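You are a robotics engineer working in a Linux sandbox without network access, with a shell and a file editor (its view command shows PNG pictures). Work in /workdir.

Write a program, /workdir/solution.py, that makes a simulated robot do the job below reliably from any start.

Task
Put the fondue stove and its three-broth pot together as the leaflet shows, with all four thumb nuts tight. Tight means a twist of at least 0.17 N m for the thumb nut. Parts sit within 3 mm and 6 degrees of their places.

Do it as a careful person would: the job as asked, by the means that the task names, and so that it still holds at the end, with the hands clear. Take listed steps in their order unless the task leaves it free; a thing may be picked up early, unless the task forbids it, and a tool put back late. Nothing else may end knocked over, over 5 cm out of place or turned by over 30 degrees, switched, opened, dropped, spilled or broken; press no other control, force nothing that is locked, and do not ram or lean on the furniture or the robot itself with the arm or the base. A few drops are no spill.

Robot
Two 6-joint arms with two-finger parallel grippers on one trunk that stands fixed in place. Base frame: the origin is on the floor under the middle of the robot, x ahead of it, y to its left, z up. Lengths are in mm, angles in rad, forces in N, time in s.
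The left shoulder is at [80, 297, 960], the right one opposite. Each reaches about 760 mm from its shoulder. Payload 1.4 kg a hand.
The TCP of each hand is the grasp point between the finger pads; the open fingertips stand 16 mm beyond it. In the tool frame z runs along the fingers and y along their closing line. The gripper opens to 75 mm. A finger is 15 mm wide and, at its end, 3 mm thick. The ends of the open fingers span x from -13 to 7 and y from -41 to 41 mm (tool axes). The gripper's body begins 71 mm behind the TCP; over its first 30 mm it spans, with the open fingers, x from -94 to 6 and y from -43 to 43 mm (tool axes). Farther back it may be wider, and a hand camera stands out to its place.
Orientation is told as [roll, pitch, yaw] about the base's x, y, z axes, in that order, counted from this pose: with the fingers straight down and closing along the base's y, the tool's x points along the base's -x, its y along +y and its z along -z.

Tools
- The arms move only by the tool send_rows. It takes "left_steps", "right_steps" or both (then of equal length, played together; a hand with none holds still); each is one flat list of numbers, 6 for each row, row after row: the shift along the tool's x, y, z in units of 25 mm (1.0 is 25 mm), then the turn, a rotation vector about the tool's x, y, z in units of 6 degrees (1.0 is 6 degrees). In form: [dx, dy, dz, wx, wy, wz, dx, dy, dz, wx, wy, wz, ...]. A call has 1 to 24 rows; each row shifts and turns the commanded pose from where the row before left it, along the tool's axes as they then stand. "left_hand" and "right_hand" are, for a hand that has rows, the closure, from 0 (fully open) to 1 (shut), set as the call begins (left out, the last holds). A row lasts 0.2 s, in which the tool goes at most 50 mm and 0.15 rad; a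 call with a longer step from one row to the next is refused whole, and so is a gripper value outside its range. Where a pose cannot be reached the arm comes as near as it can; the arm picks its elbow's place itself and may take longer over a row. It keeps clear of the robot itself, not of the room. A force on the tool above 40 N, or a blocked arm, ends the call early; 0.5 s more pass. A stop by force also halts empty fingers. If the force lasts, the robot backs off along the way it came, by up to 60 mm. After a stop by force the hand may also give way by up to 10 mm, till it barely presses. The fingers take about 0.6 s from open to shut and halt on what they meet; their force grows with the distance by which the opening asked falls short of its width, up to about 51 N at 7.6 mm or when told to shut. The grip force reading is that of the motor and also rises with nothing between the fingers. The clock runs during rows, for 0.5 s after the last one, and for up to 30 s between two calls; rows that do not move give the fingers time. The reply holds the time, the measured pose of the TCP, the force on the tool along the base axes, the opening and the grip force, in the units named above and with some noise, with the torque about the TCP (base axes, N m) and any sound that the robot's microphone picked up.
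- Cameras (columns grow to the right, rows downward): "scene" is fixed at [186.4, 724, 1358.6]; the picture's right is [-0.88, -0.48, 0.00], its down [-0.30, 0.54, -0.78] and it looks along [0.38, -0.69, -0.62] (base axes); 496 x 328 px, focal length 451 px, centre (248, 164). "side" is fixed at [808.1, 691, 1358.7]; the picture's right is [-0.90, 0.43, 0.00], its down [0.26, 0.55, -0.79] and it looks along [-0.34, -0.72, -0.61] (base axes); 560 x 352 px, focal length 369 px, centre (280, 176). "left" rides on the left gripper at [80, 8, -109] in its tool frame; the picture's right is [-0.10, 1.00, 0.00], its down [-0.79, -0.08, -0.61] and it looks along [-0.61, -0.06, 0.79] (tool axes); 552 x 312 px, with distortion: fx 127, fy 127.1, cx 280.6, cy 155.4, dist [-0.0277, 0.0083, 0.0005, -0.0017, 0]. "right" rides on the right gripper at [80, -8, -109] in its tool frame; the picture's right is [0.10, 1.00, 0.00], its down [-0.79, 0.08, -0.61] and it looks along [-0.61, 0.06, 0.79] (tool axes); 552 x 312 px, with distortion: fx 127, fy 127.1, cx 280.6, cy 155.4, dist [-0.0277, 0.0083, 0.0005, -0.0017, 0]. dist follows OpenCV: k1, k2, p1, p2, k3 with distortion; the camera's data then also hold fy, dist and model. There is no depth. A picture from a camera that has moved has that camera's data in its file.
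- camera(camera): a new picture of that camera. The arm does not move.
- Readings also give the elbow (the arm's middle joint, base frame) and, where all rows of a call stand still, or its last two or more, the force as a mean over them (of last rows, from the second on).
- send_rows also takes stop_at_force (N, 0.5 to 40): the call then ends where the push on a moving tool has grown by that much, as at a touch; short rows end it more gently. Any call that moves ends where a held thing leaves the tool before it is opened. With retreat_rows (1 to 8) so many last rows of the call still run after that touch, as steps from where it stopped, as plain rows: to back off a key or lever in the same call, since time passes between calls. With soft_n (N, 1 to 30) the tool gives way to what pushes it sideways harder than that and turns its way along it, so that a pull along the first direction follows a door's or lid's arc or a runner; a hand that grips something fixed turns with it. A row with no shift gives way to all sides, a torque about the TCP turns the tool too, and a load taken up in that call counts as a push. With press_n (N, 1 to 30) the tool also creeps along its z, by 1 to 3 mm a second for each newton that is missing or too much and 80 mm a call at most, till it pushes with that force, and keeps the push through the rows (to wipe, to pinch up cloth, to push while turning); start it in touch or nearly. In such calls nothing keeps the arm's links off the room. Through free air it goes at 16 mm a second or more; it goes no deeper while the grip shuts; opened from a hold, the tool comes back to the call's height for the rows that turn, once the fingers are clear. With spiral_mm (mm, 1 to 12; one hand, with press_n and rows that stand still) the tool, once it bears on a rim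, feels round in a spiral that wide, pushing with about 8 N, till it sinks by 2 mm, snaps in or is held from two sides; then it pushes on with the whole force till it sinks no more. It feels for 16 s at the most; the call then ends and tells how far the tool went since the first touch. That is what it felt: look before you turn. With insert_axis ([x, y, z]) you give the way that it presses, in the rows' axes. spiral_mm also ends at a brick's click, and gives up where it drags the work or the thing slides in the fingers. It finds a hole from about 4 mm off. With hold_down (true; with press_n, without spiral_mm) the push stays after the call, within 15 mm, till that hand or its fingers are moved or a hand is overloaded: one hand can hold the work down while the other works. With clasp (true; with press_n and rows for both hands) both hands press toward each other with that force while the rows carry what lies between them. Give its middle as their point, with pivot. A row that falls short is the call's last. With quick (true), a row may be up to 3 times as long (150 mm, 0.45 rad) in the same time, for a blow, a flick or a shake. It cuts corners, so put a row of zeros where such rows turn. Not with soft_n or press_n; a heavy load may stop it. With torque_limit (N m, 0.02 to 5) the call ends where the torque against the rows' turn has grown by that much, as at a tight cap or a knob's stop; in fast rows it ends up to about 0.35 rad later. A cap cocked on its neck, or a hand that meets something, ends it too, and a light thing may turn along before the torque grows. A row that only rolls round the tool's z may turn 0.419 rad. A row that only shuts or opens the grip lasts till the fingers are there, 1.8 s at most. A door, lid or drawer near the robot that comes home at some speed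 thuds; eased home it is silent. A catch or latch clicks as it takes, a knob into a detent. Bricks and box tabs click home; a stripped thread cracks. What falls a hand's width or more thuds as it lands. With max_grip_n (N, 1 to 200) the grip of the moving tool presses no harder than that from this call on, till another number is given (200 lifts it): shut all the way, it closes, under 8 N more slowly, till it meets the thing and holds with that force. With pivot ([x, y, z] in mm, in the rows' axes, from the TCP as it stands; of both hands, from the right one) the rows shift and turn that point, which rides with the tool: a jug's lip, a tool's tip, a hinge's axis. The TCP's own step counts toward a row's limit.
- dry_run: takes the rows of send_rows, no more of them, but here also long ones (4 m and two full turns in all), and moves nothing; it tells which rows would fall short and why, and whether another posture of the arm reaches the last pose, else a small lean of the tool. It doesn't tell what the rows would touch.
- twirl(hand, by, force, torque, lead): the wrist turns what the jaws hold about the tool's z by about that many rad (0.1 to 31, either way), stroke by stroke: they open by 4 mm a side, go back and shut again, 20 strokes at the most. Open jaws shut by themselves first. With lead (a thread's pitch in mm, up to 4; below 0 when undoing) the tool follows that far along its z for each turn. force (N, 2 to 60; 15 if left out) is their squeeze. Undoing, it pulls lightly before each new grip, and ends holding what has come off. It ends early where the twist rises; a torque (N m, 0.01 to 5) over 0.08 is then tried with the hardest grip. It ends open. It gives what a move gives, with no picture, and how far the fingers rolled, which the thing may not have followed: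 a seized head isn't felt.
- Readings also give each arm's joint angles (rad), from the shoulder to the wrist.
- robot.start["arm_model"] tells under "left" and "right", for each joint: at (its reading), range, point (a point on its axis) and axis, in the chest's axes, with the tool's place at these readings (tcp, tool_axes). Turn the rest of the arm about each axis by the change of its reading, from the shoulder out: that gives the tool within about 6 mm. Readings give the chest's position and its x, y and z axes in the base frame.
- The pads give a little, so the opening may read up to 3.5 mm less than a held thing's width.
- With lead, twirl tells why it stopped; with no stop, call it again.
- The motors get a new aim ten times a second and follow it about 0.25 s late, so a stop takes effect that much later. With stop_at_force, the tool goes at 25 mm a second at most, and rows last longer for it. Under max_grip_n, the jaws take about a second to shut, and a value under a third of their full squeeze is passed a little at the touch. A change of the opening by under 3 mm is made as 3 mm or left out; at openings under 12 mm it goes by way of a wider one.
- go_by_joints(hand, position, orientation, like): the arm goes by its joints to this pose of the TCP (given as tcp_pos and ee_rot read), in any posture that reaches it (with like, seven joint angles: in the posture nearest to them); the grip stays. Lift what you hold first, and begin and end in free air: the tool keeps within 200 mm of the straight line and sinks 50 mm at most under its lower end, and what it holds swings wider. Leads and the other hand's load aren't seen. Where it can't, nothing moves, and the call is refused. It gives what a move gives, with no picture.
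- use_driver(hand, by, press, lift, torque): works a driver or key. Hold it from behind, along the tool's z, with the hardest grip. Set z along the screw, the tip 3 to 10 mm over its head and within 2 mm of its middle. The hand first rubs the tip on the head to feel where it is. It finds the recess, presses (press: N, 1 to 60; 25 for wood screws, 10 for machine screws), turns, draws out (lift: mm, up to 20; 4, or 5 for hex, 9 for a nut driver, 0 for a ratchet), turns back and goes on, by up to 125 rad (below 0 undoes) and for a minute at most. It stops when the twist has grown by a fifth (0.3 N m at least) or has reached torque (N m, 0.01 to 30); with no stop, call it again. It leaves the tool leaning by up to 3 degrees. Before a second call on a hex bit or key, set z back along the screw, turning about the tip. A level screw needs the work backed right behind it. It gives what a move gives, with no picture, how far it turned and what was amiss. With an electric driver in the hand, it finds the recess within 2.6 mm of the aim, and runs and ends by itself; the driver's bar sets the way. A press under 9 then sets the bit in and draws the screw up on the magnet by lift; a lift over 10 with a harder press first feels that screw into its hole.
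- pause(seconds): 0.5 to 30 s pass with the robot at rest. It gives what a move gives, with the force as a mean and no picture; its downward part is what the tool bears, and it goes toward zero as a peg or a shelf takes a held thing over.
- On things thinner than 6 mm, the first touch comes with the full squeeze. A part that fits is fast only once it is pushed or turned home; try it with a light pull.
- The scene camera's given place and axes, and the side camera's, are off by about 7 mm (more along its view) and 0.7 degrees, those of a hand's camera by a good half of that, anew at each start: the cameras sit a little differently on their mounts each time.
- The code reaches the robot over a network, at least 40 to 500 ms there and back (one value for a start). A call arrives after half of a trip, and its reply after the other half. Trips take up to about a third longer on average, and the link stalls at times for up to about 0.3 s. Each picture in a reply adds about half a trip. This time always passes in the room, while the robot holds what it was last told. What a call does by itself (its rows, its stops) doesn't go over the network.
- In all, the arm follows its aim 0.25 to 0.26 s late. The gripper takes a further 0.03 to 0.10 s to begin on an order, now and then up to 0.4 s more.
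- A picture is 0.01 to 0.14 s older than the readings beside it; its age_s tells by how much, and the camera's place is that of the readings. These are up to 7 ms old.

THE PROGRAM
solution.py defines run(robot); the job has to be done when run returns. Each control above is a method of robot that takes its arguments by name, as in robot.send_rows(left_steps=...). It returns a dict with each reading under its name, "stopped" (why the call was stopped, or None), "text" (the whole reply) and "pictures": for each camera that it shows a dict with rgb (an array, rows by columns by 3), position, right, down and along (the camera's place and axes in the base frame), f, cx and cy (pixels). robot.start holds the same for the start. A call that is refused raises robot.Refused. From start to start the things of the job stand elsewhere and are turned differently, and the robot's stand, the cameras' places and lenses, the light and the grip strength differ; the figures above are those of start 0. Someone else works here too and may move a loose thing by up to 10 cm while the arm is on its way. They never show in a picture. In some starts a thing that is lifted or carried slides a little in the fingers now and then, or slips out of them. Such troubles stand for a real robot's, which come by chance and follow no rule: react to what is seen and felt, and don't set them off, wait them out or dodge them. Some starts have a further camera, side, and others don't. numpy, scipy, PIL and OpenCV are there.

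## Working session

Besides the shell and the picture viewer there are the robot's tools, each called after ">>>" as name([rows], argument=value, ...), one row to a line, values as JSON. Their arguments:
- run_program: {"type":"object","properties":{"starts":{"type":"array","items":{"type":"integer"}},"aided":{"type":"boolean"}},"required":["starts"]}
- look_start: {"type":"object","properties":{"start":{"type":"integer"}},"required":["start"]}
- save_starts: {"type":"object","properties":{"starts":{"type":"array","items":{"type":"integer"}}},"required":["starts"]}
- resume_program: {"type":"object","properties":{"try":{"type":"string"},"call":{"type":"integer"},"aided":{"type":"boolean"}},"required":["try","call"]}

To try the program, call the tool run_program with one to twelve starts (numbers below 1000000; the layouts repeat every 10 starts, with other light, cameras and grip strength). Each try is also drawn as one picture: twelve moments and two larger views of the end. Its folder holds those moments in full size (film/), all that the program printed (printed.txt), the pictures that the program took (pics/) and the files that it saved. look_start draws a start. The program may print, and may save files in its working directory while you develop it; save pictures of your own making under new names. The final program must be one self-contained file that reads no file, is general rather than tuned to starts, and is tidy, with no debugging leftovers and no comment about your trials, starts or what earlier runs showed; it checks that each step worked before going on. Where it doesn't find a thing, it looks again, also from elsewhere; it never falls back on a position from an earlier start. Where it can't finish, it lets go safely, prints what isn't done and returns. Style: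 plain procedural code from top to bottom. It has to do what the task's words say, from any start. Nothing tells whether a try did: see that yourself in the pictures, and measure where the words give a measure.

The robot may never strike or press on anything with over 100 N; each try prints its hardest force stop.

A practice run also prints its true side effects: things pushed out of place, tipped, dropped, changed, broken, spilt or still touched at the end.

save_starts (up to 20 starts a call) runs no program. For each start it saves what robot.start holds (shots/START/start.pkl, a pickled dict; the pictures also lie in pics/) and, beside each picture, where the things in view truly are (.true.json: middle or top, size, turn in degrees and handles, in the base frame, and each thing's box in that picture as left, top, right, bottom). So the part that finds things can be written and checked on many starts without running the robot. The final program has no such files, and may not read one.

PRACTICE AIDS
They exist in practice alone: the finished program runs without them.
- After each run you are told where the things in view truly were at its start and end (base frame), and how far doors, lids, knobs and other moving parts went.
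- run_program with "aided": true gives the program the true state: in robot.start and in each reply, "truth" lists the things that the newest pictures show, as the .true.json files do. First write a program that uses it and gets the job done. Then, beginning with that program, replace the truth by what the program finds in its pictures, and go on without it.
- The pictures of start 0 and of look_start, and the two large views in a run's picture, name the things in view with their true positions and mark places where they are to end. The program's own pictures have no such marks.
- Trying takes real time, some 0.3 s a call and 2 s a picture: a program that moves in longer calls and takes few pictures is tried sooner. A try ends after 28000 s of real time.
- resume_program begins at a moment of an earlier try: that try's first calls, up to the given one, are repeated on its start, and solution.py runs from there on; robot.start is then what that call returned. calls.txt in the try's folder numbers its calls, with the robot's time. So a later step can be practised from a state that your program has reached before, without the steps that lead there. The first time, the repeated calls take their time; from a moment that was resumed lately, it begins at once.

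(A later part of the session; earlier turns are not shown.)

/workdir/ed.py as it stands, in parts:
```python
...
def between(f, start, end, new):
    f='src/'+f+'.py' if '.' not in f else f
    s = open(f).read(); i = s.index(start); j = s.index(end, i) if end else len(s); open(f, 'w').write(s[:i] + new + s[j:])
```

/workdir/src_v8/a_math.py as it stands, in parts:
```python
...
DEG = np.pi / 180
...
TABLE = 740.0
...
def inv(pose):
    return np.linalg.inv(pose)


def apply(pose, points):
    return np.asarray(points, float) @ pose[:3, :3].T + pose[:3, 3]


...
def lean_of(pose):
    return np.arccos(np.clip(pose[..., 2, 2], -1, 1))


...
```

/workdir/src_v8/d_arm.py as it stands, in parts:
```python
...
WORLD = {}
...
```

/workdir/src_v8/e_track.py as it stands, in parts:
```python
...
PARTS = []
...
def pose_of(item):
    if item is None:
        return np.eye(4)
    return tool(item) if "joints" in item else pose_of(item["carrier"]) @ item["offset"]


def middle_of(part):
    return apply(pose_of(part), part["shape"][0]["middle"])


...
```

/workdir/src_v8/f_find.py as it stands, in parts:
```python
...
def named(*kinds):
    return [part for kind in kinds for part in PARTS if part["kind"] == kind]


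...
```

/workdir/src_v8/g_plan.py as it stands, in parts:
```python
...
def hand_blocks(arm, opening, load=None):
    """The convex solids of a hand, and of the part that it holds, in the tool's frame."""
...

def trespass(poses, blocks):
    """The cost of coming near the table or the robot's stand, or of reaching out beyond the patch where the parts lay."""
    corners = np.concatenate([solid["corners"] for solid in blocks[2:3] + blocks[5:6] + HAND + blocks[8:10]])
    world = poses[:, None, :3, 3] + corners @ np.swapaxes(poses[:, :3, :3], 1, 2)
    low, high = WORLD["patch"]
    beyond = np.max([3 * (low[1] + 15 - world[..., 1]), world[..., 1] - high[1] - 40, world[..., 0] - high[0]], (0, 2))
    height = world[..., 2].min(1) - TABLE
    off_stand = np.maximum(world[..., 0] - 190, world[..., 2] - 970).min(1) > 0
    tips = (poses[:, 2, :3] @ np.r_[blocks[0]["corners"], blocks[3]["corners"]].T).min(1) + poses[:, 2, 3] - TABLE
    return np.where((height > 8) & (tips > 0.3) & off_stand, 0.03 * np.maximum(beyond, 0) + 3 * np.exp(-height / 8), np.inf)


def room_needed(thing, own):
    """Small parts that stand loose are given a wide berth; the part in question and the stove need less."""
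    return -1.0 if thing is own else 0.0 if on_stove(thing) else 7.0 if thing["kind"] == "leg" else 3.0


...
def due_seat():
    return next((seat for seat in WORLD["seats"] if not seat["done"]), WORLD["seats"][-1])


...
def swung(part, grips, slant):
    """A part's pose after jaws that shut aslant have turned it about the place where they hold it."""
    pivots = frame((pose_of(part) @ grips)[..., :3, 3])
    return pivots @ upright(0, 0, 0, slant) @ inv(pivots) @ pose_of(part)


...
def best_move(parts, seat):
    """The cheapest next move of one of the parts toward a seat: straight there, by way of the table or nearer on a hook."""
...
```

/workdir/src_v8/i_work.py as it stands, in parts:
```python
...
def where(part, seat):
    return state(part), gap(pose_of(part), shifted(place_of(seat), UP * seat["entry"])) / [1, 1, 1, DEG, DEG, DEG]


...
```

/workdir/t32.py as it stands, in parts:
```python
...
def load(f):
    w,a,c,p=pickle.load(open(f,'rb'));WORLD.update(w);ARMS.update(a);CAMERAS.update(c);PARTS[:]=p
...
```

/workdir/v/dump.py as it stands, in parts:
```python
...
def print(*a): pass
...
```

```bash
cd /workdir && cat src/f_find.py src/h_survey.py
```

```text
# ---------------------------------------------------------------- finding parts

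STANDING = upright(0, 0, TABLE)
LYING = {kind: frame((-half, 0, TABLE + radius), rot((0, 90 * DEG, 0))) for kind, half, radius in (("leg", 40, 11), ("nut", 6.5, 12.5))}
LEANS = np.vstack([np.zeros(3)] + [lean * DEG * heading(np.linspace(0, 2 * np.pi, count, endpoint=False))
                                   for lean, count in ((5, 6), (10, 12), (16, 16), (23, 20), (31, 20))])


def shades(colours, table):
    """Log brightness against the table's, and two hues that do not depend on the light."""
    return np.concatenate([np.log((colours[..., :1] + 8) / (table + 8)), colours[..., 1:] / (colours[..., :1] + 12)], -1)


def prepare(view):
    """Works out how like each look each pixel is, and how far the view is free of the known things."""
    if "likeness" not in view:
        seen = shades(view["tones"], np.percentile(view["tones"][..., 0], 75))
        off = np.sum(((seen[:, :, None] - shades(TONES, 160)) / SPREADS) ** 2, -1)
        view["likeness"] = (1 / (1 + off ** 2 / 4)).astype(np.float32)
    pixels = np.stack(np.meshgrid(*(np.arange(0, size + 3, 4) for size in view["size"])), -1)
    depth, _, owner = trace(scene_for(view) + view["blinds"], view["pose"][:3, 3], rays(view, pixels.reshape(-1, 2)))
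    view["free"] = np.where(owner < 0, 1e4, depth).reshape(pixels.shape[:2])


def rate(view, shape, pose, shifts):
    """How well a view shows the shape at the pose under each of the shifts, and how much the view counts there."""
    eye = view["pose"][:3, 3]
    scores, counts = np.zeros(len(shifts)), np.zeros(len(shifts))
    places = apply(pose, shape[0]["middle"]) + shifts
    tiles = np.where(within(view, project(view, places), 4), np.round(unit(places - eye) * 4) @ [1, 10, 100], np.nan)
    for tile in np.unique(tiles[np.isfinite(tiles)]):
        own = np.flatnonzero(tiles == tile)
        middle = shifts[own[np.argmin(norm(shifts[own] - shifts[own].mean(0)))]]
        edges = expected_edges({**view, "blinds": []}, [{"shape": shape, "pose": shifted(pose, middle)}], [0])
        total = edges["worth"].sum()
        if total < 2:
            continue
        picks = np.searchsorted(np.cumsum(edges["worth"]), (np.arange(28) + 0.5) / 28 * total)
        edges = {key: value[picks] for key, value in edges.items()}
        points = edges["world"] + (shifts[own] - middle)[:, None]
        pixels = project(view, points)
        sides = [np.clip(np.round(pixels + k * edges["normal"]).astype(int), 0, view["size"] - 1) for k in (-1.6, 1.6)]
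        low, high = (view["tones"][side[..., 1], side[..., 0]] for side in sides)
        strength = contrast((high - low) / (25 + (high[..., :1] + low[..., :1]) / 2), edges["change"], edges["vague"])
        like = [view["likeness"][side[..., 1], side[..., 0], look] for side, look in zip(sides, edges["looks"].T)]
        like = np.where(edges["outward"] > 0, like[0], np.where(edges["outward"] < 0, like[1], np.minimum(*like))) \
            * (0.5 + 0.5 * np.minimum(*like))
        cells = (sides[0] + 2) // 4
        open_ = within(view, pixels) & (view["free"][cells[..., 1], cells[..., 0]] > norm(points - eye) - 5)
        shown = np.clip((strength - 0.03) / 0.17, 0, 1) * (0.25 + 0.75 * like)
        scores[own] = (shown * open_).sum(1) / np.maximum(open_.sum(1), 1)
        counts[own] = open_.mean(1) ** 2 * min(1.0, total / 15) * (300 / max(norm(places[own[0]] - eye), 200))
    return scores, counts


def vote(views, shape, pose, shifts):
    scores, counts = np.array([rate(view, shape, pose, shifts) for view in views]).swapaxes(0, 1)
    return (scores * counts).sum(0) / (counts.sum(0) + 0.12 * len(views) ** 0.7)


def lattice(low, high, step):
    """Level shifts on a grid."""
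    x, y = np.meshgrid(np.arange(low[0], high[0] + 0.01, step), np.arange(low[1], high[1] + 0.01, step))
    return np.stack([x.ravel(), y.ravel(), np.zeros(x.size)], 1)


def yaws_of(period, step):
    return np.arange(-period / 2, period / 2, step) * DEG if period else [0]


def seek(part, views, low, high, rest, period, rivals=PARTS):
    """Yields again and again the best score and pose that its rivals leave for a part in the attitude rest."""
    foot, body = KINDS[part["kind"]]["foot"], part["shape"][:1]
    plain = "profile" in body[0] and lean_of(rest) < 0.1
    shifts = lattice(low, high, 4)
    scores = np.max([vote(views, body, upright(0, 0, 0, yaw) @ rest, shifts) for yaw in yaws_of(0 if plain else period, 12)], 0)
    while True:
        for other in rivals:
            if other["found"] and abs(pose_of(other)[2, 3] - rest[2, 3]) < 14:
                scores[norm(shifts[:, :2] - middle_of(other)[:2]) < foot + KINDS[other["kind"]]["foot"] - 6] = 0
        best, left = (0.0, rest), scores.copy()
        for _ in range(5):
            peak, rough = shifts[left.argmax()], left.max()
            if rough <= 0.7 * best[0]:
                break
            left[norm(shifts - peak) < 20] = 0
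            near = peak + lattice((-4, -4), (4, 4), 4 / 3)
            rough = vote(views, body, rest, near).max() if plain else rough
            for yaw in yaws_of(period, 5):
                pose = upright(0, 0, 0, yaw) @ rest
                fine = (vote(views, part["shape"], pose, near) + rough) / 2
                if fine.max() > best[0]:
                    best = fine.max(), shifted(pose, near[fine.argmax()])
        yield best


def perches(part, low, high, attitude):
    """Where a part would come to rest on the others: its poses for various leans, each with the shifts that go with it."""
    ground = lattice(low - 110, high + 110, 2) + UP * TABLE
    eye = np.r_[(low + high) / 2, 3e4]
    relief = (eye[2] - trace(scene_for({"fingers": []}), eye, unit(ground - eye))[0]).reshape(len(np.unique(ground[:, 1])), -1)
    shifts = lattice(low, high, 4)
    rows, columns = (len(np.unique(shifts[:, k])) for k in (1, 0))
    poses = frame(axes=rot(LEANS) @ attitude[:3, :3]) @ frame(-part["shape"][0]["middle"])
    heights = np.zeros((len(poses), rows, columns))
    for pose, height in zip(poses, heights):
        for x, y, z in apply(pose, SKINS[part["kind"]]):
            np.maximum(height, relief[round(55 + y / 2)::2, round(55 + x / 2)::2][:rows, :columns] - z, out=height)
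    heights = heights.reshape(len(poses), -1)
    rests = (heights < heights.min(0) + 0.7) & (heights > heights[0].min() + 2)
    return [(pose, shifts[own] + np.outer(height[own], UP)) for pose, height, own in zip(poses, heights, rests) if own.any()]


def polished(views, shape, pose):
    """The best score and pose within a few mm and degrees of a pose."""
    dice, best = np.random.default_rng(0), (0, pose)
    for scale in np.geomspace(1, 0.3, 20):
        middle = frame(apply(best[1], shape[0]["middle"]))
        pose = nudged(middle, dice.normal(size=6) * doubts(0, 0, 3, 3) * scale * (best[0] > 0)) @ inv(middle) @ best[1]
        shifts = dice.normal(size=(150, 3)) * 2 * scale
        scores = vote(views, shape, pose, shifts)
        best = max(best, (scores.max(), shifted(pose, shifts[scores.argmax()])), key=score_of)
    return best


def seek_perched(part, views, low, high, rest, period):
    """Yields the best score and pose for a part that has come to rest on others, level or aslant."""
    plain = rest is STANDING and part["kind"] != "divider"
    shape, finds = part["shape"][:1] if plain else part["shape"], []
    twins = cKDTree([np.zeros(3)] + [middle_of(other) for other in named(part["kind"]) if other["found"]])
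    for yaw in yaws_of(0 if plain else period, 15):
        for pose, shifts in perches(part, low, high, upright(0, 0, 0, yaw) @ rest):
            scores = vote(views, shape, pose, shifts) * (twins.query(shifts)[0] > 32)
            finds.append((scores.max(), shifted(pose, shifts[scores.argmax()])))
    finds = [polished(views, shape, pose) for _, pose in sorted(finds, key=score_of)[-5:]]
    finds = [found for found in finds if twins.query(apply(found[1], shape[0]["middle"]))[0] > 32]
    score, pose = max(finds, key=score_of, default=(0, rest))
    turned = [pose @ upright(0, 0, 0, yaw) for yaw in yaws_of(period * plain, 4)]
    yield score, max(turned, key=lambda pose: vote(views, part["shape"], pose, np.zeros((1, 3))))


def score_of(found):
    return found[0]


def named(*kinds):
    return [part for kind in kinds for part in PARTS if part["kind"] == kind]


def align(view):
    """Turns a camera's believed pose by some degrees, until the known parts fall on their images."""
    parts = [thing for thing in scene_for(view) if thing["kind"] != "finger"]
    edges = expected_edges(view, parts + view["fingers"], range(len(parts)), 5)
    edges = {key: value[edges["worth"] == 1] for key, value in edges.items()}
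    steps = np.arange(-9, 10) * DEG
    turns = np.array([(0, 0, 0, x, y, z) for x in steps for y in steps for z in steps])
    poses = nudged(view["pose"], turns[norm(turns) < 9.5 * DEG])
    pixels = np.stack([project(view, edges["world"], pose) for pose in poses], 1)
    best = poses[np.clip(edge_strength(view, edges, pixels, 2.0), 0, 0.4).sum(0).argmax()]
    believe(view["camera"], best, doubts(8, 8, 1.5, 1.5), parts[0])
    move_view(view, pose_of(view["camera"]))


def seekers_for(part, views, patch, fallen):
    """The searches for a part, each with how far it is trusted and what would carry the part.

    One that has fallen may lie on its side, in its seat or on others."""
    kind, period = part["kind"], KINDS[part["kind"]]["period"]
    seekers = [(seek(part, views, *patch, STANDING, period), 1, None)]
    if fallen and kind in LYING:
        seekers.append((seek(part, views, *patch, LYING[kind], 180), 0.85, None))
    if fallen and kind == due_seat()["kind"]:
        x, y, z = place_of(due_seat())[:3, 3]
        seekers.append((seek(part, views, (x - 4, y - 4), (x + 4, y + 4), upright(0, 0, z), period, named(kind)), 1, PARTS[0]))
    if fallen and patch is not ROOM and kind != "base":
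        seekers.append((seek_perched(part, views, *patch, STANDING, period), 0.85, PARTS[0]))
    if fallen and patch is not ROOM and kind == "leg":
        seekers.append((seek_perched(part, views, *patch, LYING[kind], 180), 0.72, PARTS[0]))
    return seekers


def find(parts, views, least="likely", doubt=3, patch=ROOM, fallen=False):
    """Seeks parts on a patch of the table in all the views together.

    The best find of a close look, if it isn't sure, is kept as a hunch for when the part shows nowhere else."""
    riders = [other for other in PARTS if other["found"] and any(other["carrier"] is part for part in parts)]
    for part in parts + riders:
        part["found"] = False
    for view in views if parts else ():
        prepare(view)
    seekers = {part["kind"]: seekers_for(part, views, patch, fallen) for part in parts}
    for part in parts:
        finds = [(trust * score, pose, carrier) for seeker, trust, carrier in seekers[part["kind"]] for score, pose in [next(seeker)]]
        score, pose, carrier = max(finds + (part.pop("hunch", []) if least == "likely" else []), key=score_of)
        part["score"] = score
        if fallen: note("   finds", part["kind"], *[f"{s:.2f} {apply(P, part['shape'][0]['middle']).round()} {lean_of(P) / DEG:.0f};" for s, P, _ in finds])
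        if score > KINDS[part["kind"]]["likely" if riders else least]:
            reset(part, pose, doubts(doubt, 3, 3, 4) if carrier else doubts(doubt, 0.02, 0.01, 4))
            hand_over(part, carrier)
            part.update(seat=None, hunch=[])
        elif patch is not ROOM:
            part["hunch"] = [(1.3 * score, pose, carrier)]
    for rider in riders:
        rider["found"] = True


def recall(views):
    """Gives earlier views the camera poses that fit all that is known now."""
    for view in views:
        arm = view["camera"]["carrier"]
        move_view(view, forward(arm, view["angles"] + arm["errors"])[0] @ view["camera"]["offset"])
    return views

# ---------------------------------------------------------------- looking about

# Where the left and the right hand look from: x, y, z, course and tilt in degrees.
STATIONS = [((390, 220, 1000, -15, 25), (390, -260, 1000, 15, 25)),
            ((430, 330, 930, 5, 22), (430, -100, 930, 10, 22)),
            ((560, 240, 930, -5, 32), (560, -290, 930, -10, 32)),
            ((430, 80, 930, -15, 22), (380, -320, 930, -20, 18)),
            ((290, 270, 940, 0, 5), (290, -130, 940, 10, 5))]
PLAINEST_FIRST = [("base", "pot", "ring"), ("tin", "cover", "cup", "leg"), ("dish", "guard", "snuffer", "nut", "divider")]
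WIDE = (7, 6, 5, 4, 3, 2, 2)


def look(name, reaches=(5, 4, 3, 2, 2)):
    view = take_view(name)
    digest(view, reaches)
    for part in known_parts():
        if part["shown"] > 12 and norm(middle_of(part) - view["pose"][:3, 3]) > 130:
            part["missed"] = (part["missed"] + (part["support"] < 0.15)) * (part["support"] < 0.4)
    return view


def missing(*kinds):
    return [part for part in named(*(kinds or KINDS)) if not part["found"]]


def survey():
    """Finds all the parts, and learns meanwhile how the arms' readings err."""
    for kind, facts in KINDS.items():
        for _ in range(facts["count"]):
            part = {"kind": kind, "shape": SHAPES[kind], "carrier": None, "offset": np.eye(4), "found": False, "seat": None}
            PARTS.append(enlist(part, np.zeros(6)))
    views = []
    for places in STATIONS:
        glide({name: [station(*place)] for name, place in zip(SIDES, places)})
        for name in SIDES:
            view = take_view(name)
            if not views:
                find(named("ring", "tin", "cover", "leg", "base"), [view], "sure", 60)
            elif len(views) == 1:
                align(view)
            digest(view, WIDE)
            views.append(view)
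        if len(views) == 2:
            find(missing("base", "pot", "cup"), recall(views), "sure", 8)
    for kinds in PLAINEST_FIRST:
        find(named(*kinds), recall(views))
    points = np.concatenate([apply(pose_of(part), SKINS[part["kind"]]) for part in known_parts()])
    WORLD.update(patch=(points.min(0), points.max(0)), hull=ConvexHull(points[:, :2]).equations)
    note("survey", " ".join(f"{p['kind'][:3]}{p['score'] * 100:.0f}" for p in PARTS))


def absent(part):
    """Whether the last picture should have shown a part and didn't."""
    return part["shown"] > 4 and part["support"] < 0.3


def shows(part, view):
    """Whether a view shows a part where it is believed to be, and in its own colours."""
    prepare(view)
    return not absent(part) and rate(view, part["shape"], pose_of(part), np.zeros((1, 3)))[0][0] > 0.3


def memo():
    return WORLD["cov"].copy(), [dict(item) for item in WORLD["items"]]


def fits_better(part, view, earlier, least):
    """Whether a part shows at least so well in a view at the pose just given to it; if not, all is set back as it was earlier."""
    digest(view, (3, 2, 2))
    note("  regain", part["kind"], f"{least:.2f} {part['support']:.2f}")
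    if part["support"] >= least:
        return True
    WORLD["cov"] = earlier[0]
    for item, before in zip(WORLD["items"], earlier[1]):
        item.update(before)
    move_view(view, pose_of(view["camera"]))
    return False


def regain(part, view, doubt, pivot=None, fair=0.7):
    """Where a part fits a view less than fairly, tries whether it has moved by more than its edges can be followed."""
    if not part["found"] or part["shown"] < 4 or part["support"] > fair:
        return
    earlier, dice = memo(), np.random.default_rng(0)
    pivot = frame(middle_of(part)) if pivot is None else pivot
    for scale in (1, 0.5, 0.25):
        things = scene_for(view)
        edges = expected_edges(view, things, [k for k, thing in enumerate(things) if thing is part], 4)
        moves = nudged(pivot, dice.normal(size=(1500, 6)) * doubt * scale) @ inv(pivot)
        points = edges["world"][:, None, None] @ np.swapaxes(moves[:, :3, :3], 1, 2)
        strength = edge_strength(view, edges, project(view, points[:, :, 0] + moves[:, :3, 3]), 1 + scale)
        best = moves[(edges["worth"] @ np.clip(strength, 0, 0.25)).argmax()]
        part["offset"] = inv(pose_of(part["carrier"])) @ best @ pose_of(part)
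    unsettle(part, doubt / 2, pivot)
    fits_better(part, view, earlier, part["support"] + 0.12)


def turns_out_otherwise(nut, view):
    """From afar, a nut on its rim looks much like one that lies flat. Tells whether a close view shows the other of the two."""
    if on_stove(nut) or nut["support"] > 0.85:
        return False
    earlier, place, rest = memo(), middle_of(nut)[:2], (STANDING, 0) if lying(nut) else (LYING["nut"], 180)
    nut["found"] = False
    prepare(view)
    reset(nut, next(seek(nut, [view], place - 16, place + 16, *rest))[1], doubts(3, 0.02, 0.01, 6))
    return fits_better(nut, view, earlier, max(0.75, nut["support"] + 0.08))


def find_near(part, views):
    """Seeks a part on the table round the place where it was."""
    place = middle_of(part)[:2]
    find([part], views, "sure", patch=(place - 140, place + 140), fallen=True)
    note("  find near", part["kind"], f"{part['score']:.2f}", middle_of(part)[:2] - place, f"lean {lean_of(pose_of(part)) / DEG:.0f}")
    if part["found"]:
        digest(views[-1])
        part["found"] = not (part["carrier"] and absent(part))


def go_aside(arm, place, side):
    """Takes a hand to where its camera sees a place from above and from one side."""
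    away = (place - arm["points"][0]) * [1, 1, 0]
    course = bearing(away) + side * 25 * DEG
    tallest = max(apply(pose_of(part), SKINS[part["kind"]])[:, 2].max() for part in known_parts())
    spot = arm["points"][0] + unit(away) * np.clip(norm(away), 380, 630) - 70 * heading(course)
    poses = frame(np.r_[spot[:2], tallest + 55], aimed(course, TILTS))
    travel(arm, best_of(poses, strain(arm, poses) + 3 * TILTS), 75)


def look_for(part, arm, *views):
    """Seeks a part round the place where it was, in the given views and in two more."""
    place, views, part["found"] = middle_of(part), list(views), False
    for side in (1, -1):
        go_aside(arm, place, side)
        views.append(look(arm["name"], WIDE))
    find_near(part, views)


def review():
    """Follows up the loose parts that have failed to show in several pictures."""
    for part in known_parts(PARTS[0]):
        if not part["carrier"] and part["missed"] > 2:
            note("  review", part["kind"], middle_of(part))
            look_for(part, min(ARMS.values(), key=lambda arm: norm(middle_of(part) - arm["points"][0])))


def search():
    """Looks all over the table for the parts whose places aren't known."""
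    views = []
    for places in STATIONS:
        for name, place in zip(SIDES, places):
            if missing():
                travel(ARMS[name], station(*place), 75)
                views.append(look(name, WIDE))
        if missing():
            parts = missing()
            find(parts, recall(views), "likely" if places is STATIONS[-1] else "sure", fallen=True)
            note("  search", [(part["kind"], round(part["score"], 2), middle_of(part).round().tolist()) for part in parts])
```

```bash
cd /workdir && cat t32.py dev.py devlog.py | cut -c1-220
```

```text
exec(open('dev.py').read())
def note(*a): print(*a)
def load(f):
    w,a,c,p=pickle.load(open(f,'rb'));WORLD.update(w);ARMS.update(a);CAMERAS.update(c);PARTS[:]=p
def why(arm,poses,opening,things,own,rise,top=8):
    s0=strain(arm,poses);s1=strain(arm,shifted(poses,UP*rise));ok=np.isfinite(s0)&np.isfinite(s1);idx=np.argwhere(ok);print('reachable',np.isfinite(s0).sum(),ok.sum())
    if not ok.any(): return
    b=hand_blocks(arm,opening);ap=np.min([clearances(shifted(poses[ok],UP*z),b,things) for z in(0,18,40)],0);sp=ap-[room_needed(t,own) for t in things];tr=trespass(poses[ok],b)
    for j in np.argsort(-sp.min(1)+100*np.isinf(tr))[:top]: print(idx[j],f'strain {s0[ok][j]:.1f} {s1[ok][j]:.1f} tres {tr[j]:.1f}',[(t['kind'],round(x,1)) for t,x in zip(things,sp[j]) if x<4])
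if __name__=='__main__':
    for f in (15,70):
        load(f'runs/014_start28/state_{f}.pkl')
        print([(p['kind'],middle_of(p).round().tolist()) for p in PARTS]);print(ARMS['left']['errors']/DEG,WORLD['patch'])
    d=named('dish')[0];why(ARMS['left'],pose_of(d)@hooks_of(GRIPS['dish']),3,known_parts(),d,45)
    print([(k,P[:2,3]) for k,P in truth(8)])
import pickle,glob,json,sys,time,os
SRC=sorted(glob.glob('/workdir/src/*.py'))
for f in SRC: exec(compile(open(f).read(),f,'exec'))
np.set_printoptions(precision=2,suppress=True,linewidth=170)
NAMES={'steel drip dish':'dish','black burner cup':'cup','blue fuel tin':'tin','brass flame cover':'cover','snuffer lid':'snuffer','wooden leg':'leg','black support ring':'ring','red enamel pot':'pot','three-way divider'
BASES=[(551,-50),(601,0),(651,0),(651,-100),(601,-100),(601,-150),(501,-50),(601,-50),(601,-50),(501,-100)]
def truth(i):
    T=[('base',upright(*BASES[i%10],TABLE))]
    for f in sorted(glob.glob(f'shots/{i%10}/pics/*.true.json')+glob.glob(f'shots/{i%10+10}/pics/*.true.json')):
        for t in json.load(open(f))['things']:
            k=NAMES[t['name']];P=upright(*t['centre'][:2],TABLE,t['yaw']*DEG)
            if k=='divider': P=P@upright(0,-16.5,0,np.pi/2)
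            if not any(kk==k and norm(PP[:3,3]-P[:3,3])<5 for kk,PP in T): T.append((k,P))
    return T
def draw(view,things=None,s=2,flip=True):
    im=cv2.resize(np.clip(view['rgb'],0,255).astype(np.uint8)[...,::-1],None,fx=s,fy=s,interpolation=cv2.INTER_CUBIC)
    if things:
        e=expected_edges(view,things,range(len(things)))
        for p in e['pixel']: cv2.circle(im,tuple(int(round(x*16)) for x in (p+.5)*s-.5),10 if s<4 else 16,(0,255,0),-1,cv2.LINE_AA,4)
    return im[::-1,::-1].copy() if flip and view['focal'][0]<200 else im
def grid(ims,cols,out='v/m.png'):
    h=max(i.shape[0] for i in ims);w=max(i.shape[1] for i in ims);rows=-(-len(ims)//cols)
    M=np.zeros((h*rows,w*cols,3),np.uint8)
    for k,i in enumerate(ims): M[k//cols*h:k//cols*h+i.shape[0],k%cols*w:k%cols*w+i.shape[1]]=i
    cv2.imwrite(out,M)
def loadlog(run):
    L=pickle.load(open(f'runs/{run}/log.pkl','rb'))
    F={c:sorted(glob.glob(f'runs/{run}/pics/*_{c}.png'),key=lambda f:int(os.path.basename(f).split('_')[0])) for c in('left','right','scene','side')}
    for n,(name,k,r) in enumerate(L):
        for c,p in r.get('pictures',{}).items():
            p['file']=F[c].pop(0)
            if 'rgb' not in p: p['rgb']=cv2.imread(p['file'])[...,::-1]
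    return L
class Replay:
    Refused=RuntimeError
    def __init__(s,L): s.L=L;s.start=L[0][2];s.n=0
    def __getattr__(s,name):
        def f(**k):
            s.n+=1
            if s.n>=len(s.L) or s.L[s.n][0]!=name: raise SystemExit(f'replay ends at {s.n}')
            return s.L[s.n][2]
        return f
def views_of(L):
    """take the views of a log in turn"""
    R=Replay(L);connect(R);start_tracking(R.start);yield None
    for n in range(1,len(L)):
        if L[n][0]=='camera':
            R.n=n-1;v=take_view(L[n][1]['camera']);v['n']=n;yield v
        elif 'left_tcp_pos' in L[n][2]: take_readings(L[n][2])
def scatter(groups,xr,yr,title='',size=200):
    im=np.full((size,size,3),255,np.uint8);f=lambda x,y:(int((x-xr[0])/(xr[1]-xr[0])*size),int(size-(y-yr[0])/(yr[1]-yr[0])*size))
    cv2.line(im,f(xr[0],0),f(xr[1],0),(200,)*3);cv2.line(im,f(0,yr[0]),f(0,yr[1]),(200,)*3);cv2.rectangle(im,(0,0),(size-1,size-1),(0,0,0))
    for X,c in zip(groups,((0,0,255),(255,0,0),(0,160,0),(0,0,0))):
        for x,y in X: cv2.circle(im,f(x,y),1,c,-1)
    cv2.putText(im,title,(3,12),0,.4,(0,0,0));return im

# ---- development wrapper (not in the final program)
import pickle as _pickle, time as _time, traceback as _tb
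np.set_printoptions(precision=1, suppress=True, linewidth=170)
_LOG = []; _NOTES = []; _SEEN = {}
def err(P): return np.r_[P[:3, 3], rotvec(P) / DEG]
def note(*a): _NOTES.append(f'{len(_LOG) - 1} ' + ' '.join(' '.join(str(x).split()).replace('[ ', '[').replace(' ]', ']') if isinstance(x, np.ndarray) else str(x) for x in a))
def _strip(r):
    r = dict(r); r['pictures'] = {c: {k: v for k, v in p.items() if k != 'rgb'} for c, p in r.get('pictures', {}).items()}
    return r
class _Spy:
    def __init__(s, robot): s.r = robot; s.start = robot.start; s.Refused = robot.Refused; _LOG.append(('start', {}, _strip(robot.start)))
    def __getattr__(s, n):
        def f(**k):
            r = getattr(s.r, n)(**k); _LOG.append((n, k, _strip(r)))
            if r.get('stopped'): note('STOP', r['stopped'])
            if 'out of reach' in r.get('text', ''): note('REACH', r['text'].split('out of reach')[1][35:140])
            return r
        return f
_digest = digest
def digest(view, *a):
    _digest(view, *a); arm = view['camera']['carrier']
    _SEEN[len(_LOG) - 1] = dict(pose=view['pose'], tool=tool(arm) if arm else None, things=[(t['kind'], t['pose'], t.get('support'), t.get('shown'), t['offset'][1, 3]) for t in scene_for(view)])
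def truth_near(word, place):
    T = next((r["truth"] for n, k, r in _LOG[::-1] if r.get("truth")), [])
    T = sorted((norm(np.array(t["centre"]) - place), np.round(t["centre"]).tolist(), round(t.get("tilt", 0))) for t in T if word in t["name"])
    return T[0][1:] if T else None
_find_near = find_near
def find_near(part, views):
    slim = [{k: v for k, v in view.items() if k not in ('likeness', 'free', 'rgb', 'tones')} for view in views]
    _pickle.dump(({k: v for k, v in WORLD.items() if k not in ('robot', 'reply')}, ARMS, CAMERAS, PARTS, part, slim), open(f'fn_{len(_LOG) - 1 + _BASE}.pkl', 'wb'))
    _find_near(part, views)
    note("   TRUE", truth_near(part["kind"], middle_of(part)), "believed", middle_of(part).round(), f"{lean_of(pose_of(part)) / DEG:.0f} {part['found']} {part['support']:.2f}")
_take_view = take_view
def take_view(name):
    view = _take_view(name); view['n'] = len(_LOG) - 1
    return view
_fill = fill
def fill(seat):
    if _LOG[-1][0] != 'start': _pickle.dump(({k: v for k, v in WORLD.items() if k not in ('robot', 'reply')}, ARMS, CAMERAS, PARTS), open(f'state_{len(_LOG) - 1 + _BASE}.pkl', 'wb'))
    return _fill(seat)
_BASE = 0; _STATE = None
#STATE
if _STATE:
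    import base64 as _b64, zlib as _z
    def begin(robot):
        w, a, c, p = _pickle.loads(_z.decompress(_b64.b64decode(_STATE)))
        WORLD.update(w, robot=robot); ARMS.update(a); CAMERAS.update(c); PARTS[:] = p
        for part in PARTS: part['shape'] = SHAPES[part['kind']]
        for seat in WORLD['seats']:
            if not seat['done']: seat.update(SEATS[seat['kind']]); seat['offset'][2, 3] = seat['height']
_run = run
def run(robot):
    t0 = _time.time(); c0 = _time.process_time()
    try: _run(_Spy(robot))
    except BaseException: print(_tb.format_exc()[-900:])
    finally:
        _pickle.dump(_LOG, open('log.pkl', 'wb')); _pickle.dump(_SEEN, open('seen.pkl', 'wb')); open('notes.txt', 'w').write('\n'.join(_NOTES) + '\n')
        print('DEV calls', len(_LOG), 'pics', sum(n == 'camera' for n, k, r in _LOG), 'real', round(_time.time() - t0), 'cpu', round(_time.process_time() - c0))
```

```bash
cd /workdir && export OMP_NUM_THREADS=1 OPENBLAS_NUM_THREADS=1 && cat > t76.py <<'E'
exec(open('t32.py').read())
load('runs/025_start114/state_469.pkl')
for p in PARTS: print(p['kind'],p['found'],bool(p['seat']),middle_of(p).round(),round(lean_of(pose_of(p))/DEG))
t=time.time();seat=due_seat();parts=[p for p in named('leg') if not p['seat']]
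plan=best_move(parts,seat);print(time.time()-t,plan['cost'],plan['move'],plan['arm']['name'],plan.get('slant',0)/DEG)
leg=plan['part']
if 'end' in plan:
    P=pose_of(leg)@plan['end'];leg['offset']=inv(pose_of(leg['carrier']))@P
    T=swung(leg,plan['grip'],plan['slant'])@plan['grip'];op=42+40*abs(plan['slant'])
else: T=pose_of(leg)@plan['grip'];op=3;print(plan['path'])
print('tcp',T[:3,3],'tilt',180-lean_of(T)/DEG)
for b in hand_blocks(plan['arm'],op):
    c=apply(inv(pose_of(PARTS[0]))@T,b['corners']);print(c[c[:,2].argmin()].round(1))
E
python t76.py
```

```text
[('base', [607.0, -51.0, 749.0]), ('pot', [715.0, -263.0, 785.0]), ('ring', [715.0, 139.0, 745.0]), ('tin', [443.0, -23.0, 759.0]), ('cover', [437.0, 63.0, 750.0]), ('cup', [435.0, -117.0, 754.0]), ('snuffer', [487.0, 284.0, 755.0]), ('dish', [793.0, 293.0, 750.0]), ('guard', [477.0, -247.0, 752.0]), ('leg', [562.0, 273.0, 780.0]), ('leg', [422.0, 189.0, 780.0]), ('leg', [671.0, 295.0, 780.0]), ('leg', [421.0, 305.0, 780.0]), ('nut', [571.0, 100.0, 746.0]), ('nut', [417.0, 123.0, 746.0]), ('nut', [518.0, 111.0, 746.0]), ('nut', [613.0, 303.0, 746.0]), ('divider', [493.0, -411.0, 826.0])]
[-1.23 -0.   -1.03  0.59 -2.03  1.  ] (array([ 404.17, -476.72,  740.  ]), array([839.67, 340.33, 859.  ]))
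[('base', [572.0, -45.0, 749.0]), ('pot', [716.0, -263.0, 785.0]), ('ring', [714.0, 138.0, 745.0]), ('tin', [443.0, -24.0, 759.0]), ('cover', [436.0, 62.0, 749.0]), ('cup', [435.0, -118.0, 754.0]), ('snuffer', [486.0, 281.0, 755.0]), ('dish', [792.0, 298.0, 750.0]), ('guard', [478.0, -247.0, 751.0]), ('leg', [699.0, 282.0, 751.0]), ('leg', [421.0, 190.0, 780.0]), ('leg', [531.0, 183.0, 780.0]), ('leg', [419.0, 304.0, 780.0]), ('nut', [570.0, 101.0, 747.0]), ('nut', [416.0, 122.0, 746.0]), ('nut', [518.0, 110.0, 746.0]), ('nut', [610.0, 301.0, 747.0]), ('divider', [495.0, -410.0, 826.0])]
[-1.09 -0.35 -0.31  0.3  -1.91  1.07] (array([ 404.17, -476.72,  740.  ]), array([839.67, 340.33, 859.  ]))Traceback (most recent call last):
  File "/workdir/t76.py", line 1, in <module>
    exec(open('t32.py').read())
    ~~~~^^^^^^^^^^^^^^^^^^^^^^^
  File "<string>", line 14, in <module>
TypeError: hooks_of() missing 1 required positional argument: 'top'
```

```bash
cd /workdir && grep -n -i "tin" runs/025_start118/notes.txt | cut -c1-200 | head -60; cat runs/025_start118/printed.txt | head -20
```

```text
1:17 survey bas47 pot36 rin59 tin58 cov52 cup58 snu61 dis40 gua40 leg64 leg58 leg56 leg56 nut53 nut53 nut52 nut48 div53
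78:194 fit tin [565.9 -43. 760.] right cost 2.8 tilt 40 
79:196  hover tin 0.89/93 [1.5 0.3 -0.]
80:198  hover tin 0.94/97 [0.3 -0.1 -0.]
83:201  shut tin 0.85/82 [0.1 0.3 -0.2 0.3 0.1 -0.]
84:203  lifted tin 0.85/81 [-0. 0.3 -0.4 0.2 -1.2 0.1] 48.3 [-0.6, -0.4, -1.8]
86:204 DROP tin [505. -32. 833.] 4/8
88:213    finds tin 0.29 [426. -28. 759.] 0; 0.15 [562. -47. 779.] 0; 0.16 [704.  99. 766.] 21;
89:213   find near tin 0.29 [0. 0.] lean 1
91:219    finds tin 0.42 [431. -39. 759.] 0; 0.15 [569. -51. 779.] 0;
92:219   search [('tin', np.float64(0.42), [431.0, -39.0, 759.0])]
93:219 fit tin [566.2 -43. 760.] right cost 2.9 tilt 40 
94:221   regain tin 0.27 0.37
95:221  hover tin 0.37/89 [3.3 6.3 13.8]
96:221 TROUBLE the tin has moved 
97:224 fit tin [566.1 -43. 760.] right cost 2.9 tilt 40 
98:226   regain tin 0.28 0.22
99:226  hover tin 0.16/96 [-0.1 0.1 0.]
100:231    finds tin 0.39 [437. -38. 759.] 0; 0.12 [570. -43. 779.] 0; 0.37 [437. -36. 759.] 8;
101:231   find near tin 0.39 [0. 0.] lean 0
103:231 TROUBLE the tin was not where it had been 
104:237    finds tin 0.43 [431. -39. 759.] 0; 0.16 [570. -36. 779.] 0;
105:237   search [('tin', np.float64(0.43), [431.0, -39.0, 759.0])]
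106:237 fit tin [566.3 -42.9 760.] right cost 3.2 tilt 35 
107:240   regain tin 0.36 0.37
108:240  hover tin 0.37/86 [-5. 10.2 0.5]
109:242   regain tin 0.39 0.27
110:242  hover tin 0.27/93 [-0.1 -0.1 0.]
111:247    finds tin 0.34 [432. -37. 759.] 0; 0.14 [563. -42. 779.] 0; 0.30 [434. -36. 761.] 8;
112:247   find near tin 0.34 [0. 0.] lean 0
114:247 TROUBLE the tin was not where it had been 
115:253    finds tin 0.42 [431. -40. 759.] 0; 0.15 [575. -50. 779.] 0;
116:253   search [('tin', np.float64(0.42), [431.0, -40.0, 759.0])]
117:253 fit tin [566.7 -43. 760.] right cost 3.6 tilt 40 
118:255   regain tin 0.27 0.46
119:255  hover tin 0.46/83 [3. 15.8 -7.5]
120:257   regain tin 0.29 0.26
121:257  hover tin 0.17/94 [-0. -0.2 -0.]
122:262    finds tin 0.37 [437. -32. 759.] 0; 0.15 [559. -48. 779.] 0; 0.25 [441.   7. 754.] 0;
123:262   find near tin 0.37 [0. 0.] lean 0
125:262 TROUBLE the tin was not where it had been 
126:268    finds tin 0.42 [431. -39. 759.] 0; 0.15 [573. -43. 779.] 0;
127:268   search [('tin', np.float64(0.42), [431.0, -39.0, 759.0])]
128:268 fit tin [566.7 -42.8 760.] left cost 3.8 tilt 45 
129:271   regain tin 0.34 0.47
130:271  hover tin 0.47/89 [3.9 -13.8 2.1]
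131:273   regain tin 0.59 0.24
132:273  hover tin 0.47/94 [1.3 -0.1 0.]
135:275 TROUBLE the grip on the tin is not right 
136:278 fit tin [566.7 -42.8 760.] right cost 3.3 tilt 40 
137:281   regain tin 0.24 0.48
138:281  hover tin 0.48/94 [3.2 19.1 7.4]
139:283   regain tin 0.57 0.41
140:283  hover tin 0.45/94 [0.5 -0.2 -0.]
143:287   regain tin 0.51 0.47
144:287  shut tin 0.39/81 [-3.5 0.3 0.7 0.1 -0.2 0.2]
145:289  lifted tin 0.51/82 [-3.8 0.3 0.5 0.3 -0.2 0.1] 49.0 [-0.5, -0.4, -2.8]
146:291  over tin 0.52/88 base 0.76/224 [-0.3 4.2 42.6 0.5 0.5 0.2]
147:293   above tin 0.54/88 [0.1 0.7 9.8 0.1 0.3 0.2]
148:304   sunk tin 0.54/88 [2.3 2. -3.7 -0.3 0.1 0.2]
Trouble with the tin: a part slipped out of the right hand
Trouble with the tin: the tin has moved
Trouble with the tin: the tin was not where it had been
Trouble with the tin: the tin was not where it had been
Trouble with the tin: the tin was not where it had been
Trouble with the tin: the grip on the tin is not right
Trouble with the tin: the tin doesn't sit in its place
Trouble with the tin: the grip on the tin is not right
Trouble with the tin: the grip on the tin is not right
Trouble with the tin: the grip on the tin is not right
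Trouble with the tin: the tin was not where it had been
Trouble with the tin: the grip on the tin is not right
Trouble with the tin: the grip on the tin is not right
Trouble with the tin: the tin was not where it had been
Not done: tin, cover, snuffer, leg, leg, leg, leg, ring, nut, nut, nut, nut, pot, divider, guard
DEV calls 384 pics 110 real 1304 cpu 220
```

```bash
cd /workdir && export OMP_NUM_THREADS=1 OPENBLAS_NUM_THREADS=1 && sed -i '/^if __name__/,$d' t32.py && python t76.py
```

```text
base True False [ 579. -113.  749.] 0
pot True False [ 677. -342.  785.] 0
ring True False [677. 115. 745.] 0
tin True True [ 578. -114.  779.] 0
cover True True [ 580. -112.  794.] 0
cup True True [ 579. -113.  770.] 0
snuffer True True [ 580. -111.  814.] 0
dish True True [ 579. -113.  762.] 0
guard True False [ 506. -286.  752.] 0
leg True False [662. -12. 751.] 90
leg True True [645. -45. 798.] 0
leg True True [ 646. -179.  798.] 0
leg True True [511. -46. 798.] 0
nut True False [513. 246. 747.] 0
nut True False [528. 179. 747.] 0
nut True False [380. 159. 746.] 0
nut True False [391. 343. 747.] 0
divider True False [ 495. -443.  821.] 0
3.7020320892333984 9.450535839007395 park left -40.0
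tcp [633.25 -11.66 756.97] tilt 49.99901920116099
[37.1 67.1  1.3]
[18.3 76.5 18.5]
[-16.8  78.9  39.7]
[ 83.6 122.3   1.4]
[ 67.9 135.5  18.5]
[ 45.  152.2  39.7]
[-15.4  94.6  46. ]
[-20.9 120.2  88.2]
[-49.9 180.   10.7]
[-57.5 186.3  18.1]
```

```bash
cd /workdir && export OMP_NUM_THREADS=1 OPENBLAS_NUM_THREADS=1 && cat > v/e.py <<'E'
exec(open('ed.py').read())
between('g_plan','def trespass(poses, blocks):','def room_needed','''def headroom(points):
    """How far points lie above the table or, where they are over it, above the base's plate."""
    on_base = apply(inv(pose_of(PARTS[0])), points)
    return points[..., 2] - TABLE - 18 * (np.abs(on_base[..., :2]).max(-1) < 87.5)


def trespass(poses, blocks):
    """The cost of coming near the ground or the robot's stand, or of reaching out beyond the patch where the parts lay."""
    tips, hand = (poses[:, None, :3, 3] + np.concatenate([solid["corners"] for solid in solids]) @ np.swapaxes(poses[:, :3, :3], 1, 2)
                  for solids in (blocks[0:4:3], blocks[2:6:3] + blocks[6:10]))
    low, high = WORLD["patch"]
    beyond = np.max([3 * (low[1] + 15 - hand[..., 1]), hand[..., 1] - high[1] - 40, hand[..., 0] - high[0]], (0, 2))
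    height, off_stand = headroom(hand).min(1), np.maximum(hand[..., 0] - 190, hand[..., 2] - 970).min(1) > 0
    clear = (height > 8) & (headroom(tips).min(1) > 0.3) & off_stand
    return np.where(clear, 0.03 * np.maximum(beyond, 0) + 3 * np.exp(-height / 8), np.inf)


''')
E
python v/e.py; sed -n '/^def headroom/,/^def room_needed/p' src/g_plan.py | tail -8; python t76.py | tail -13; cat t13.py | cut -c1-240
```

```text
    low, high = WORLD["patch"]
    beyond = np.max([3 * (low[1] + 15 - hand[..., 1]), hand[..., 1] - high[1] - 40, hand[..., 0] - high[0]], (0, 2))
    height, off_stand = headroom(hand).min(1), np.maximum(hand[..., 0] - 190, hand[..., 2] - 970).min(1) > 0
    clear = (height > 8) & (headroom(tips).min(1) > 0.3) & off_stand
    return np.where(clear, 0.03 * np.maximum(beyond, 0) + 3 * np.exp(-height / 8), np.inf)


def room_needed(thing, own):
divider True False [ 495. -443.  821.] 0
12.516520023345947 inf park left 0.0
tcp [683.68 -11.54 740.82] tilt 170.00098079883853
[ 82.5  79.5 -14.1]
[ 65.6  79.6 -54.9]
[ 29.9  81.6 -88.6]
[ 82.6 124.5 -14.1]
[ 65.7 131.6 -54.9]
[ 30.1 149.6 -88.7]
[  29.   150.6 -117.3]
[  64.6  134.6 -209.5]
[ 212.5  123.3 -121.2]
[ 117.8  117.5 -126. ]
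import re,traceback as _tb
exec(open('dev.py').read())
O=[]
def err(P): return P[:2,3]
def print_(*a): pass
def note(*a): O.append(' '.join(str(np.round(x).astype(int)) if isinstance(x,np.ndarray) else str(x) for x in a).replace('cost ','').replace('tilt ','t').replace('right','R').replace('left','L'))
def elbow(arm,P): return solve(arm,P)[0][2]/DEG
def pick(plan):
    O[-1]+=' e%.0f/%.0f'%(elbow(plan['arm'],pose_of(plan['part'])@plan['grip']),elbow(plan['arm'],plan['goal']@plan['grip']))
    plan['arm']['load_']=plan['part']
def put(arm,seat): arm['load_'].update(carrier=PARTS[0],offset=seat['offset'].copy(),seat=seat)
def set_down(arm,spot): arm['load_'].update(offset=spot)
def shove(plan): plan["part"]["offset"]=shifted(plan["part"]["offset"],plan["path"][-1]*[.9,.9,0])
def tighten(nut):
    p=best_strokes(nut);O.append(f"[{p['arm']['name'][0]} span {p['span']/DEG:.0f} t{np.arccos(-p['grip'][2,2])/DEG:.0f} c{p['cost']:.1f} e{min(elbow(p['arm'],P) for P in arc(nut,p['grip'],0,p['span'],.1)+[turning_pose(nut)@p['grip']]):.0f}
def free_hands(): pass
def search(): pass
def review(): pass
def true_up(seat): pass
def grasp(part,arm,grip,op):
    part['offset']=shifted(part['offset'],np.array([float(x) for x in O[-1].split('[')[-1][:-1].split()]));raise RuntimeError('')
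def setup(i):
    L=loadlog(f'007_start1{i}');g=views_of(L);next(g);O.clear()
    for k,P in truth(i): PARTS.append(enlist(dict(kind=k,shape=SHAPES[k],carrier=None,offset=P,found=True,seat=None),np.zeros(6)))
    pts=np.concatenate([apply(pose_of(p),SKINS[p['kind']]) for p in PARTS]);WORLD.update(patch=(pts.min(0),pts.max(0)),hull=ConvexHull(pts[:,:2]).equations)
    WORLD.update(seats=list_seats(), tried=[], draws=0, first_place=pose_of(PARTS[0])[:3, 3])
    if len(named('nut'))<4: WORLD['seats'].pop(13)
if __name__=='__main__':
  for i in map(int,sys.argv[1:]):
    t0=time.time();setup(i);_p=print;print=print_;assemble();print=_p
    print(i,'| '.join(re.sub(r'^fit (\w\w\w)\w* \[.*?\]',r'\1',o) for o in O),f'{time.time()-t0:.0f}s',flush=True)
```

```bash
cd /workdir && export OMP_NUM_THREADS=1 OPENBLAS_NUM_THREADS=1 && cat t67.py | cut -c1-260; python t67.py 025 2>&1 | cut -c1-220; grep -h "DROP" runs/025_*/notes.txt | awk '{print $3}' | sort | uniq -c
```

```text
# t67.py runs: true and believed offsets of the stack from the stove's axis (base axes at the end)
exec(open('dev.py').read())
K=['dish','cup','tin','cover','snuffer','ring','pot','guard'];A=[]
for pat in sys.argv[1:]:
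  for d in sorted(glob.glob(f'runs/{pat}*')):
    L=pickle.load(open(d+'/log.pkl','rb'));S=pickle.load(open(d+'/seen.pkl','rb'));last={}
    for n,(name,k,r) in enumerate(L):
        T=r.get('truth') or []
        for nm in {t['name'] for t in T}: last[nm]=[t for t in T if t['name']==nm]
    legs=np.array([t['centre'] for nm in last if 'leg' in nm for t in last[nm]],float)
    if len(legs)<4 or abs(legs[:,2]-798).max()>2: continue
    c=legs.mean(0)[:2];nuts=np.array([t['centre'] for nm in last if 'nut' in nm for t in last[nm] if abs(t['centre'][2]-854)<2],float)
    yaw=np.mean([wrap(4*(bearing(np.r_[l[:2]-c,0])-np.pi/4))/4 for l in (nuts if len(nuts)>2 else legs)]);R=rot(UP*yaw)[:2,:2]
    if len(nuts)>2: c=np.mean([n[:2]-R@(np.sign(n[:2]-c)*67) for n in nuts],0)
    notes=[l.split() for l in open(d+'/notes.txt')];out=[]
    for kind in K:
        t=next((last[nm][0] for nm in last if kind in nm.split()),None);ns=[int(w[0]) for w in notes if len(w)>2 and w[1]=='left' and w[2]==kind]
        if t is None or not ns: continue
        true=np.array(t['centre'][:2])-c
        if norm(true)>8: continue
        def bel(n):
            T={k:P for k,P,*_ in S[max(j for j in S if j<=n)]['things']};return (T[kind]-T['base'])[:2,3]
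        b=bel(ns[-1]);e=bel(10**6);m=max(j for j in S if j<ns[0]);sight=unit((S[m]['tool']-S[m]['pose'])[:2,3])
        A.append((K.index(kind),*true,*b,*e,*sight));out.append(f"{kind[:3]} {true[0]:.1f},{true[1]:.1f} ({b[0]:.1f},{b[1]:.1f})")
    print(d[-2:],' '.join(out))
A=np.array(A);np.save('v/stack.npy',A)
for k,kind in enumerate(K):
    a=A[A[:,0]==k];s=a[:,7:9];p=np.c_[-s[:,1],s[:,0]];t,b,e=a[:,1:3],a[:,3:5],a[:,5:7]
    f=lambda v:f"{(v*s).sum(1).mean():5.1f}±{(v*s).sum(1).std():.1f} {(v*p).sum(1).mean():5.1f}±{(v*p).sum(1).std():.1f}"
    print(f"{kind:8}",len(a),'true',f(t),'| belief-true',f(b-t),'| end-true',f(e-t),'| >3:',(norm(t)>3).sum(),'>2.5:',(norm(t)>2.5).sum())
13 dis -1.0,-0.0 (0.3,-1.3) cup 0.0,-0.0 (1.0,-0.3) tin 1.0,-0.0 (1.1,-0.5) cov 1.0,-0.0 (-0.4,-1.3) snu 1.0,-0.0 (0.8,-0.4) rin 0.0,-0.0 (1.1,-0.3) pot -1.0,-0.0 (-0.1,0.1) gua -1.0,1.0 (-0.8,0.8)
15 dis -0.4,-1.1 (-0.1,-0.1) cup -0.4,-1.1 (0.0,0.3) tin 0.6,-0.1 (-0.5,0.4) cov 1.6,-0.1 (-0.1,-1.4) snu 0.6,-0.1 (0.6,-0.3) rin -0.4,-0.1 (0.4,0.4) pot 0.6,-0.1 (1.0,0.6) gua 0.6,0.9 (-0.8,-0.9)
16 dis -0.0,-1.0 (0.9,-0.5) cup -1.0,-1.0 (0.4,-0.3) tin -1.0,0.0 (-0.2,-0.5) cov -0.0,0.0 (-1.4,-0.5) snu 1.0,-1.0 (-0.2,-0.5) rin -0.0,-1.0 (0.3,0.1) pot -1.0,0.0 (-0.9,0.3) gua -1.0,-1.0 (-2.1,-1.1)
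17 dis -0.4,0.1 (-0.2,-0.9) cup -0.4,0.1 (-0.8,-0.3) tin 0.6,0.1 (0.1,-0.8) cov 0.6,0.1 (-0.0,-0.8) snu 1.6,1.1 (0.4,0.9) rin 0.6,0.1 (0.0,-0.2) pot 1.6,1.1 (0.3,0.2) gua 1.6,1.1 (0.8,1.5)
19 dis -0.5,0.5 (0.0,-0.6) cup -0.5,0.5 (0.4,0.3) tin 0.5,0.5 (-0.4,0.4) cov 0.5,0.5 (-1.2,1.6) snu 0.5,-0.5 (0.5,-0.2) rin -0.5,-0.5 (-0.1,0.4) pot 0.5,0.5 (0.6,0.1) gua 0.5,1.5 (0.2,0.9)
20 dis 0.0,-1.0 (-0.3,-0.9) cup -1.0,-2.0 (0.9,-1.0) tin -1.0,-2.0 (0.3,-0.5) cov 0.0,-2.0 (-0.7,-1.3) snu 1.0,-2.0 (0.5,-1.3) rin 0.0,0.0 (-0.2,0.3) pot 1.0,0.0 (0.7,-0.1) gua 0.0,0.0 (-1.6,-1.1)
21 dis -0.5,0.5 (0.7,-1.7) cup -0.5,-0.5 (1.0,-1.1) tin 0.5,-0.5 (0.8,-0.5) cov 1.5,-0.5 (0.2,0.9) snu 1.5,-0.5 (1.1,-0.1) rin 0.5,-0.5 (-0.1,0.1) pot 1.5,-0.5 (0.5,-0.3) gua 0.5,-0.5 (1.3,0.8)
22 dis -0.6,0.9 (-0.2,-0.1) cup -0.6,1.9 (0.1,0.1) tin 0.4,1.9 (0.6,0.1) cov 0.4,2.9 (1.1,1.0) snu 0.4,3.9 (1.0,0.9) rin -0.6,-1.1 (-0.8,0.2) pot 0.4,-0.1 (1.1,-0.3) gua 1.4,0.9 (0.2,-0.0)
25 dis -0.5,-0.5 (-0.4,-0.4) cup 0.5,-1.5 (-0.6,-0.9) tin 0.5,-0.5 (-0.0,-0.5) cov 0.5,-0.5 (-1.4,-1.2) snu 1.5,-0.5 (1.8,1.0) rin -0.5,-0.5 (-0.8,-0.5) pot 0.5,0.5 (-0.0,1.1) gua -0.5,0.5 (-0.3,-0.2)
27 dis -1.0,-1.0 (1.7,0.7) cup -1.0,-1.0 (1.0,-0.0) tin -1.0,-1.0 (0.1,-0.9) cov -0.0,0.0 (-0.5,-0.9) snu -0.0,0.0 (0.6,0.3) rin -0.0,0.0 (0.5,-0.4) pot -0.0,0.0 (0.8,-1.0) gua 1.0,0.0 (-2.6,-3.7)
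dish     10 true  -0.3±0.7  -0.1±0.6 | belief-true   0.6±0.8  -0.1±1.3 | end-true   0.1±0.3  -0.1±0.5 | >3: 0 >2.5: 0
cup      10 true  -0.6±0.8  -0.2±0.8 | belief-true   1.0±1.1  -0.1±0.4 | end-true   0.4±0.9   0.1±0.4 | >3: 0 >2.5: 0
tin      10 true  -0.1±0.8  -0.2±0.9 | belief-true   0.4±0.6   0.1±0.8 | end-true  -0.5±1.2   0.4±1.1 | >3: 0 >2.5: 0
cover    10 true   0.4±0.8  -0.1±1.1 | belief-true  -0.9±1.1  -0.1±1.0 | end-true   0.2±0.5  -0.1±0.5 | >3: 0 >2.5: 1
snuffer  10 true   0.5±1.0  -0.1±1.4 | belief-true   0.0±0.9   0.0±0.9 | end-true   0.0±0.6  -0.0±0.7 | >3: 1 >2.5: 1
ring     10 true   0.1±0.5  -0.2±0.4 | belief-true  -0.2±0.6   0.3±0.5 | end-true  -0.0±0.3   0.1±0.2 | >3: 0 >2.5: 0
pot      10 true   0.3±0.7  -0.2±0.7 | belief-true  -0.2±0.6   0.1±0.7 | end-true   0.0±0.5   0.1±0.5 | >3: 0 >2.5: 0
guard    10 true   0.4±1.0   0.5±0.5 | belief-true  -1.0±1.4  -0.5±1.1 | end-true  -0.2±0.6  -0.0±0.4 | >3: 0 >2.5: 0
      1 cover
      1 cup
      1 dish
      1 guard
     11 leg
     15 nut
      1 pot
      2 ring
      1 snuffer
      3 tin
```

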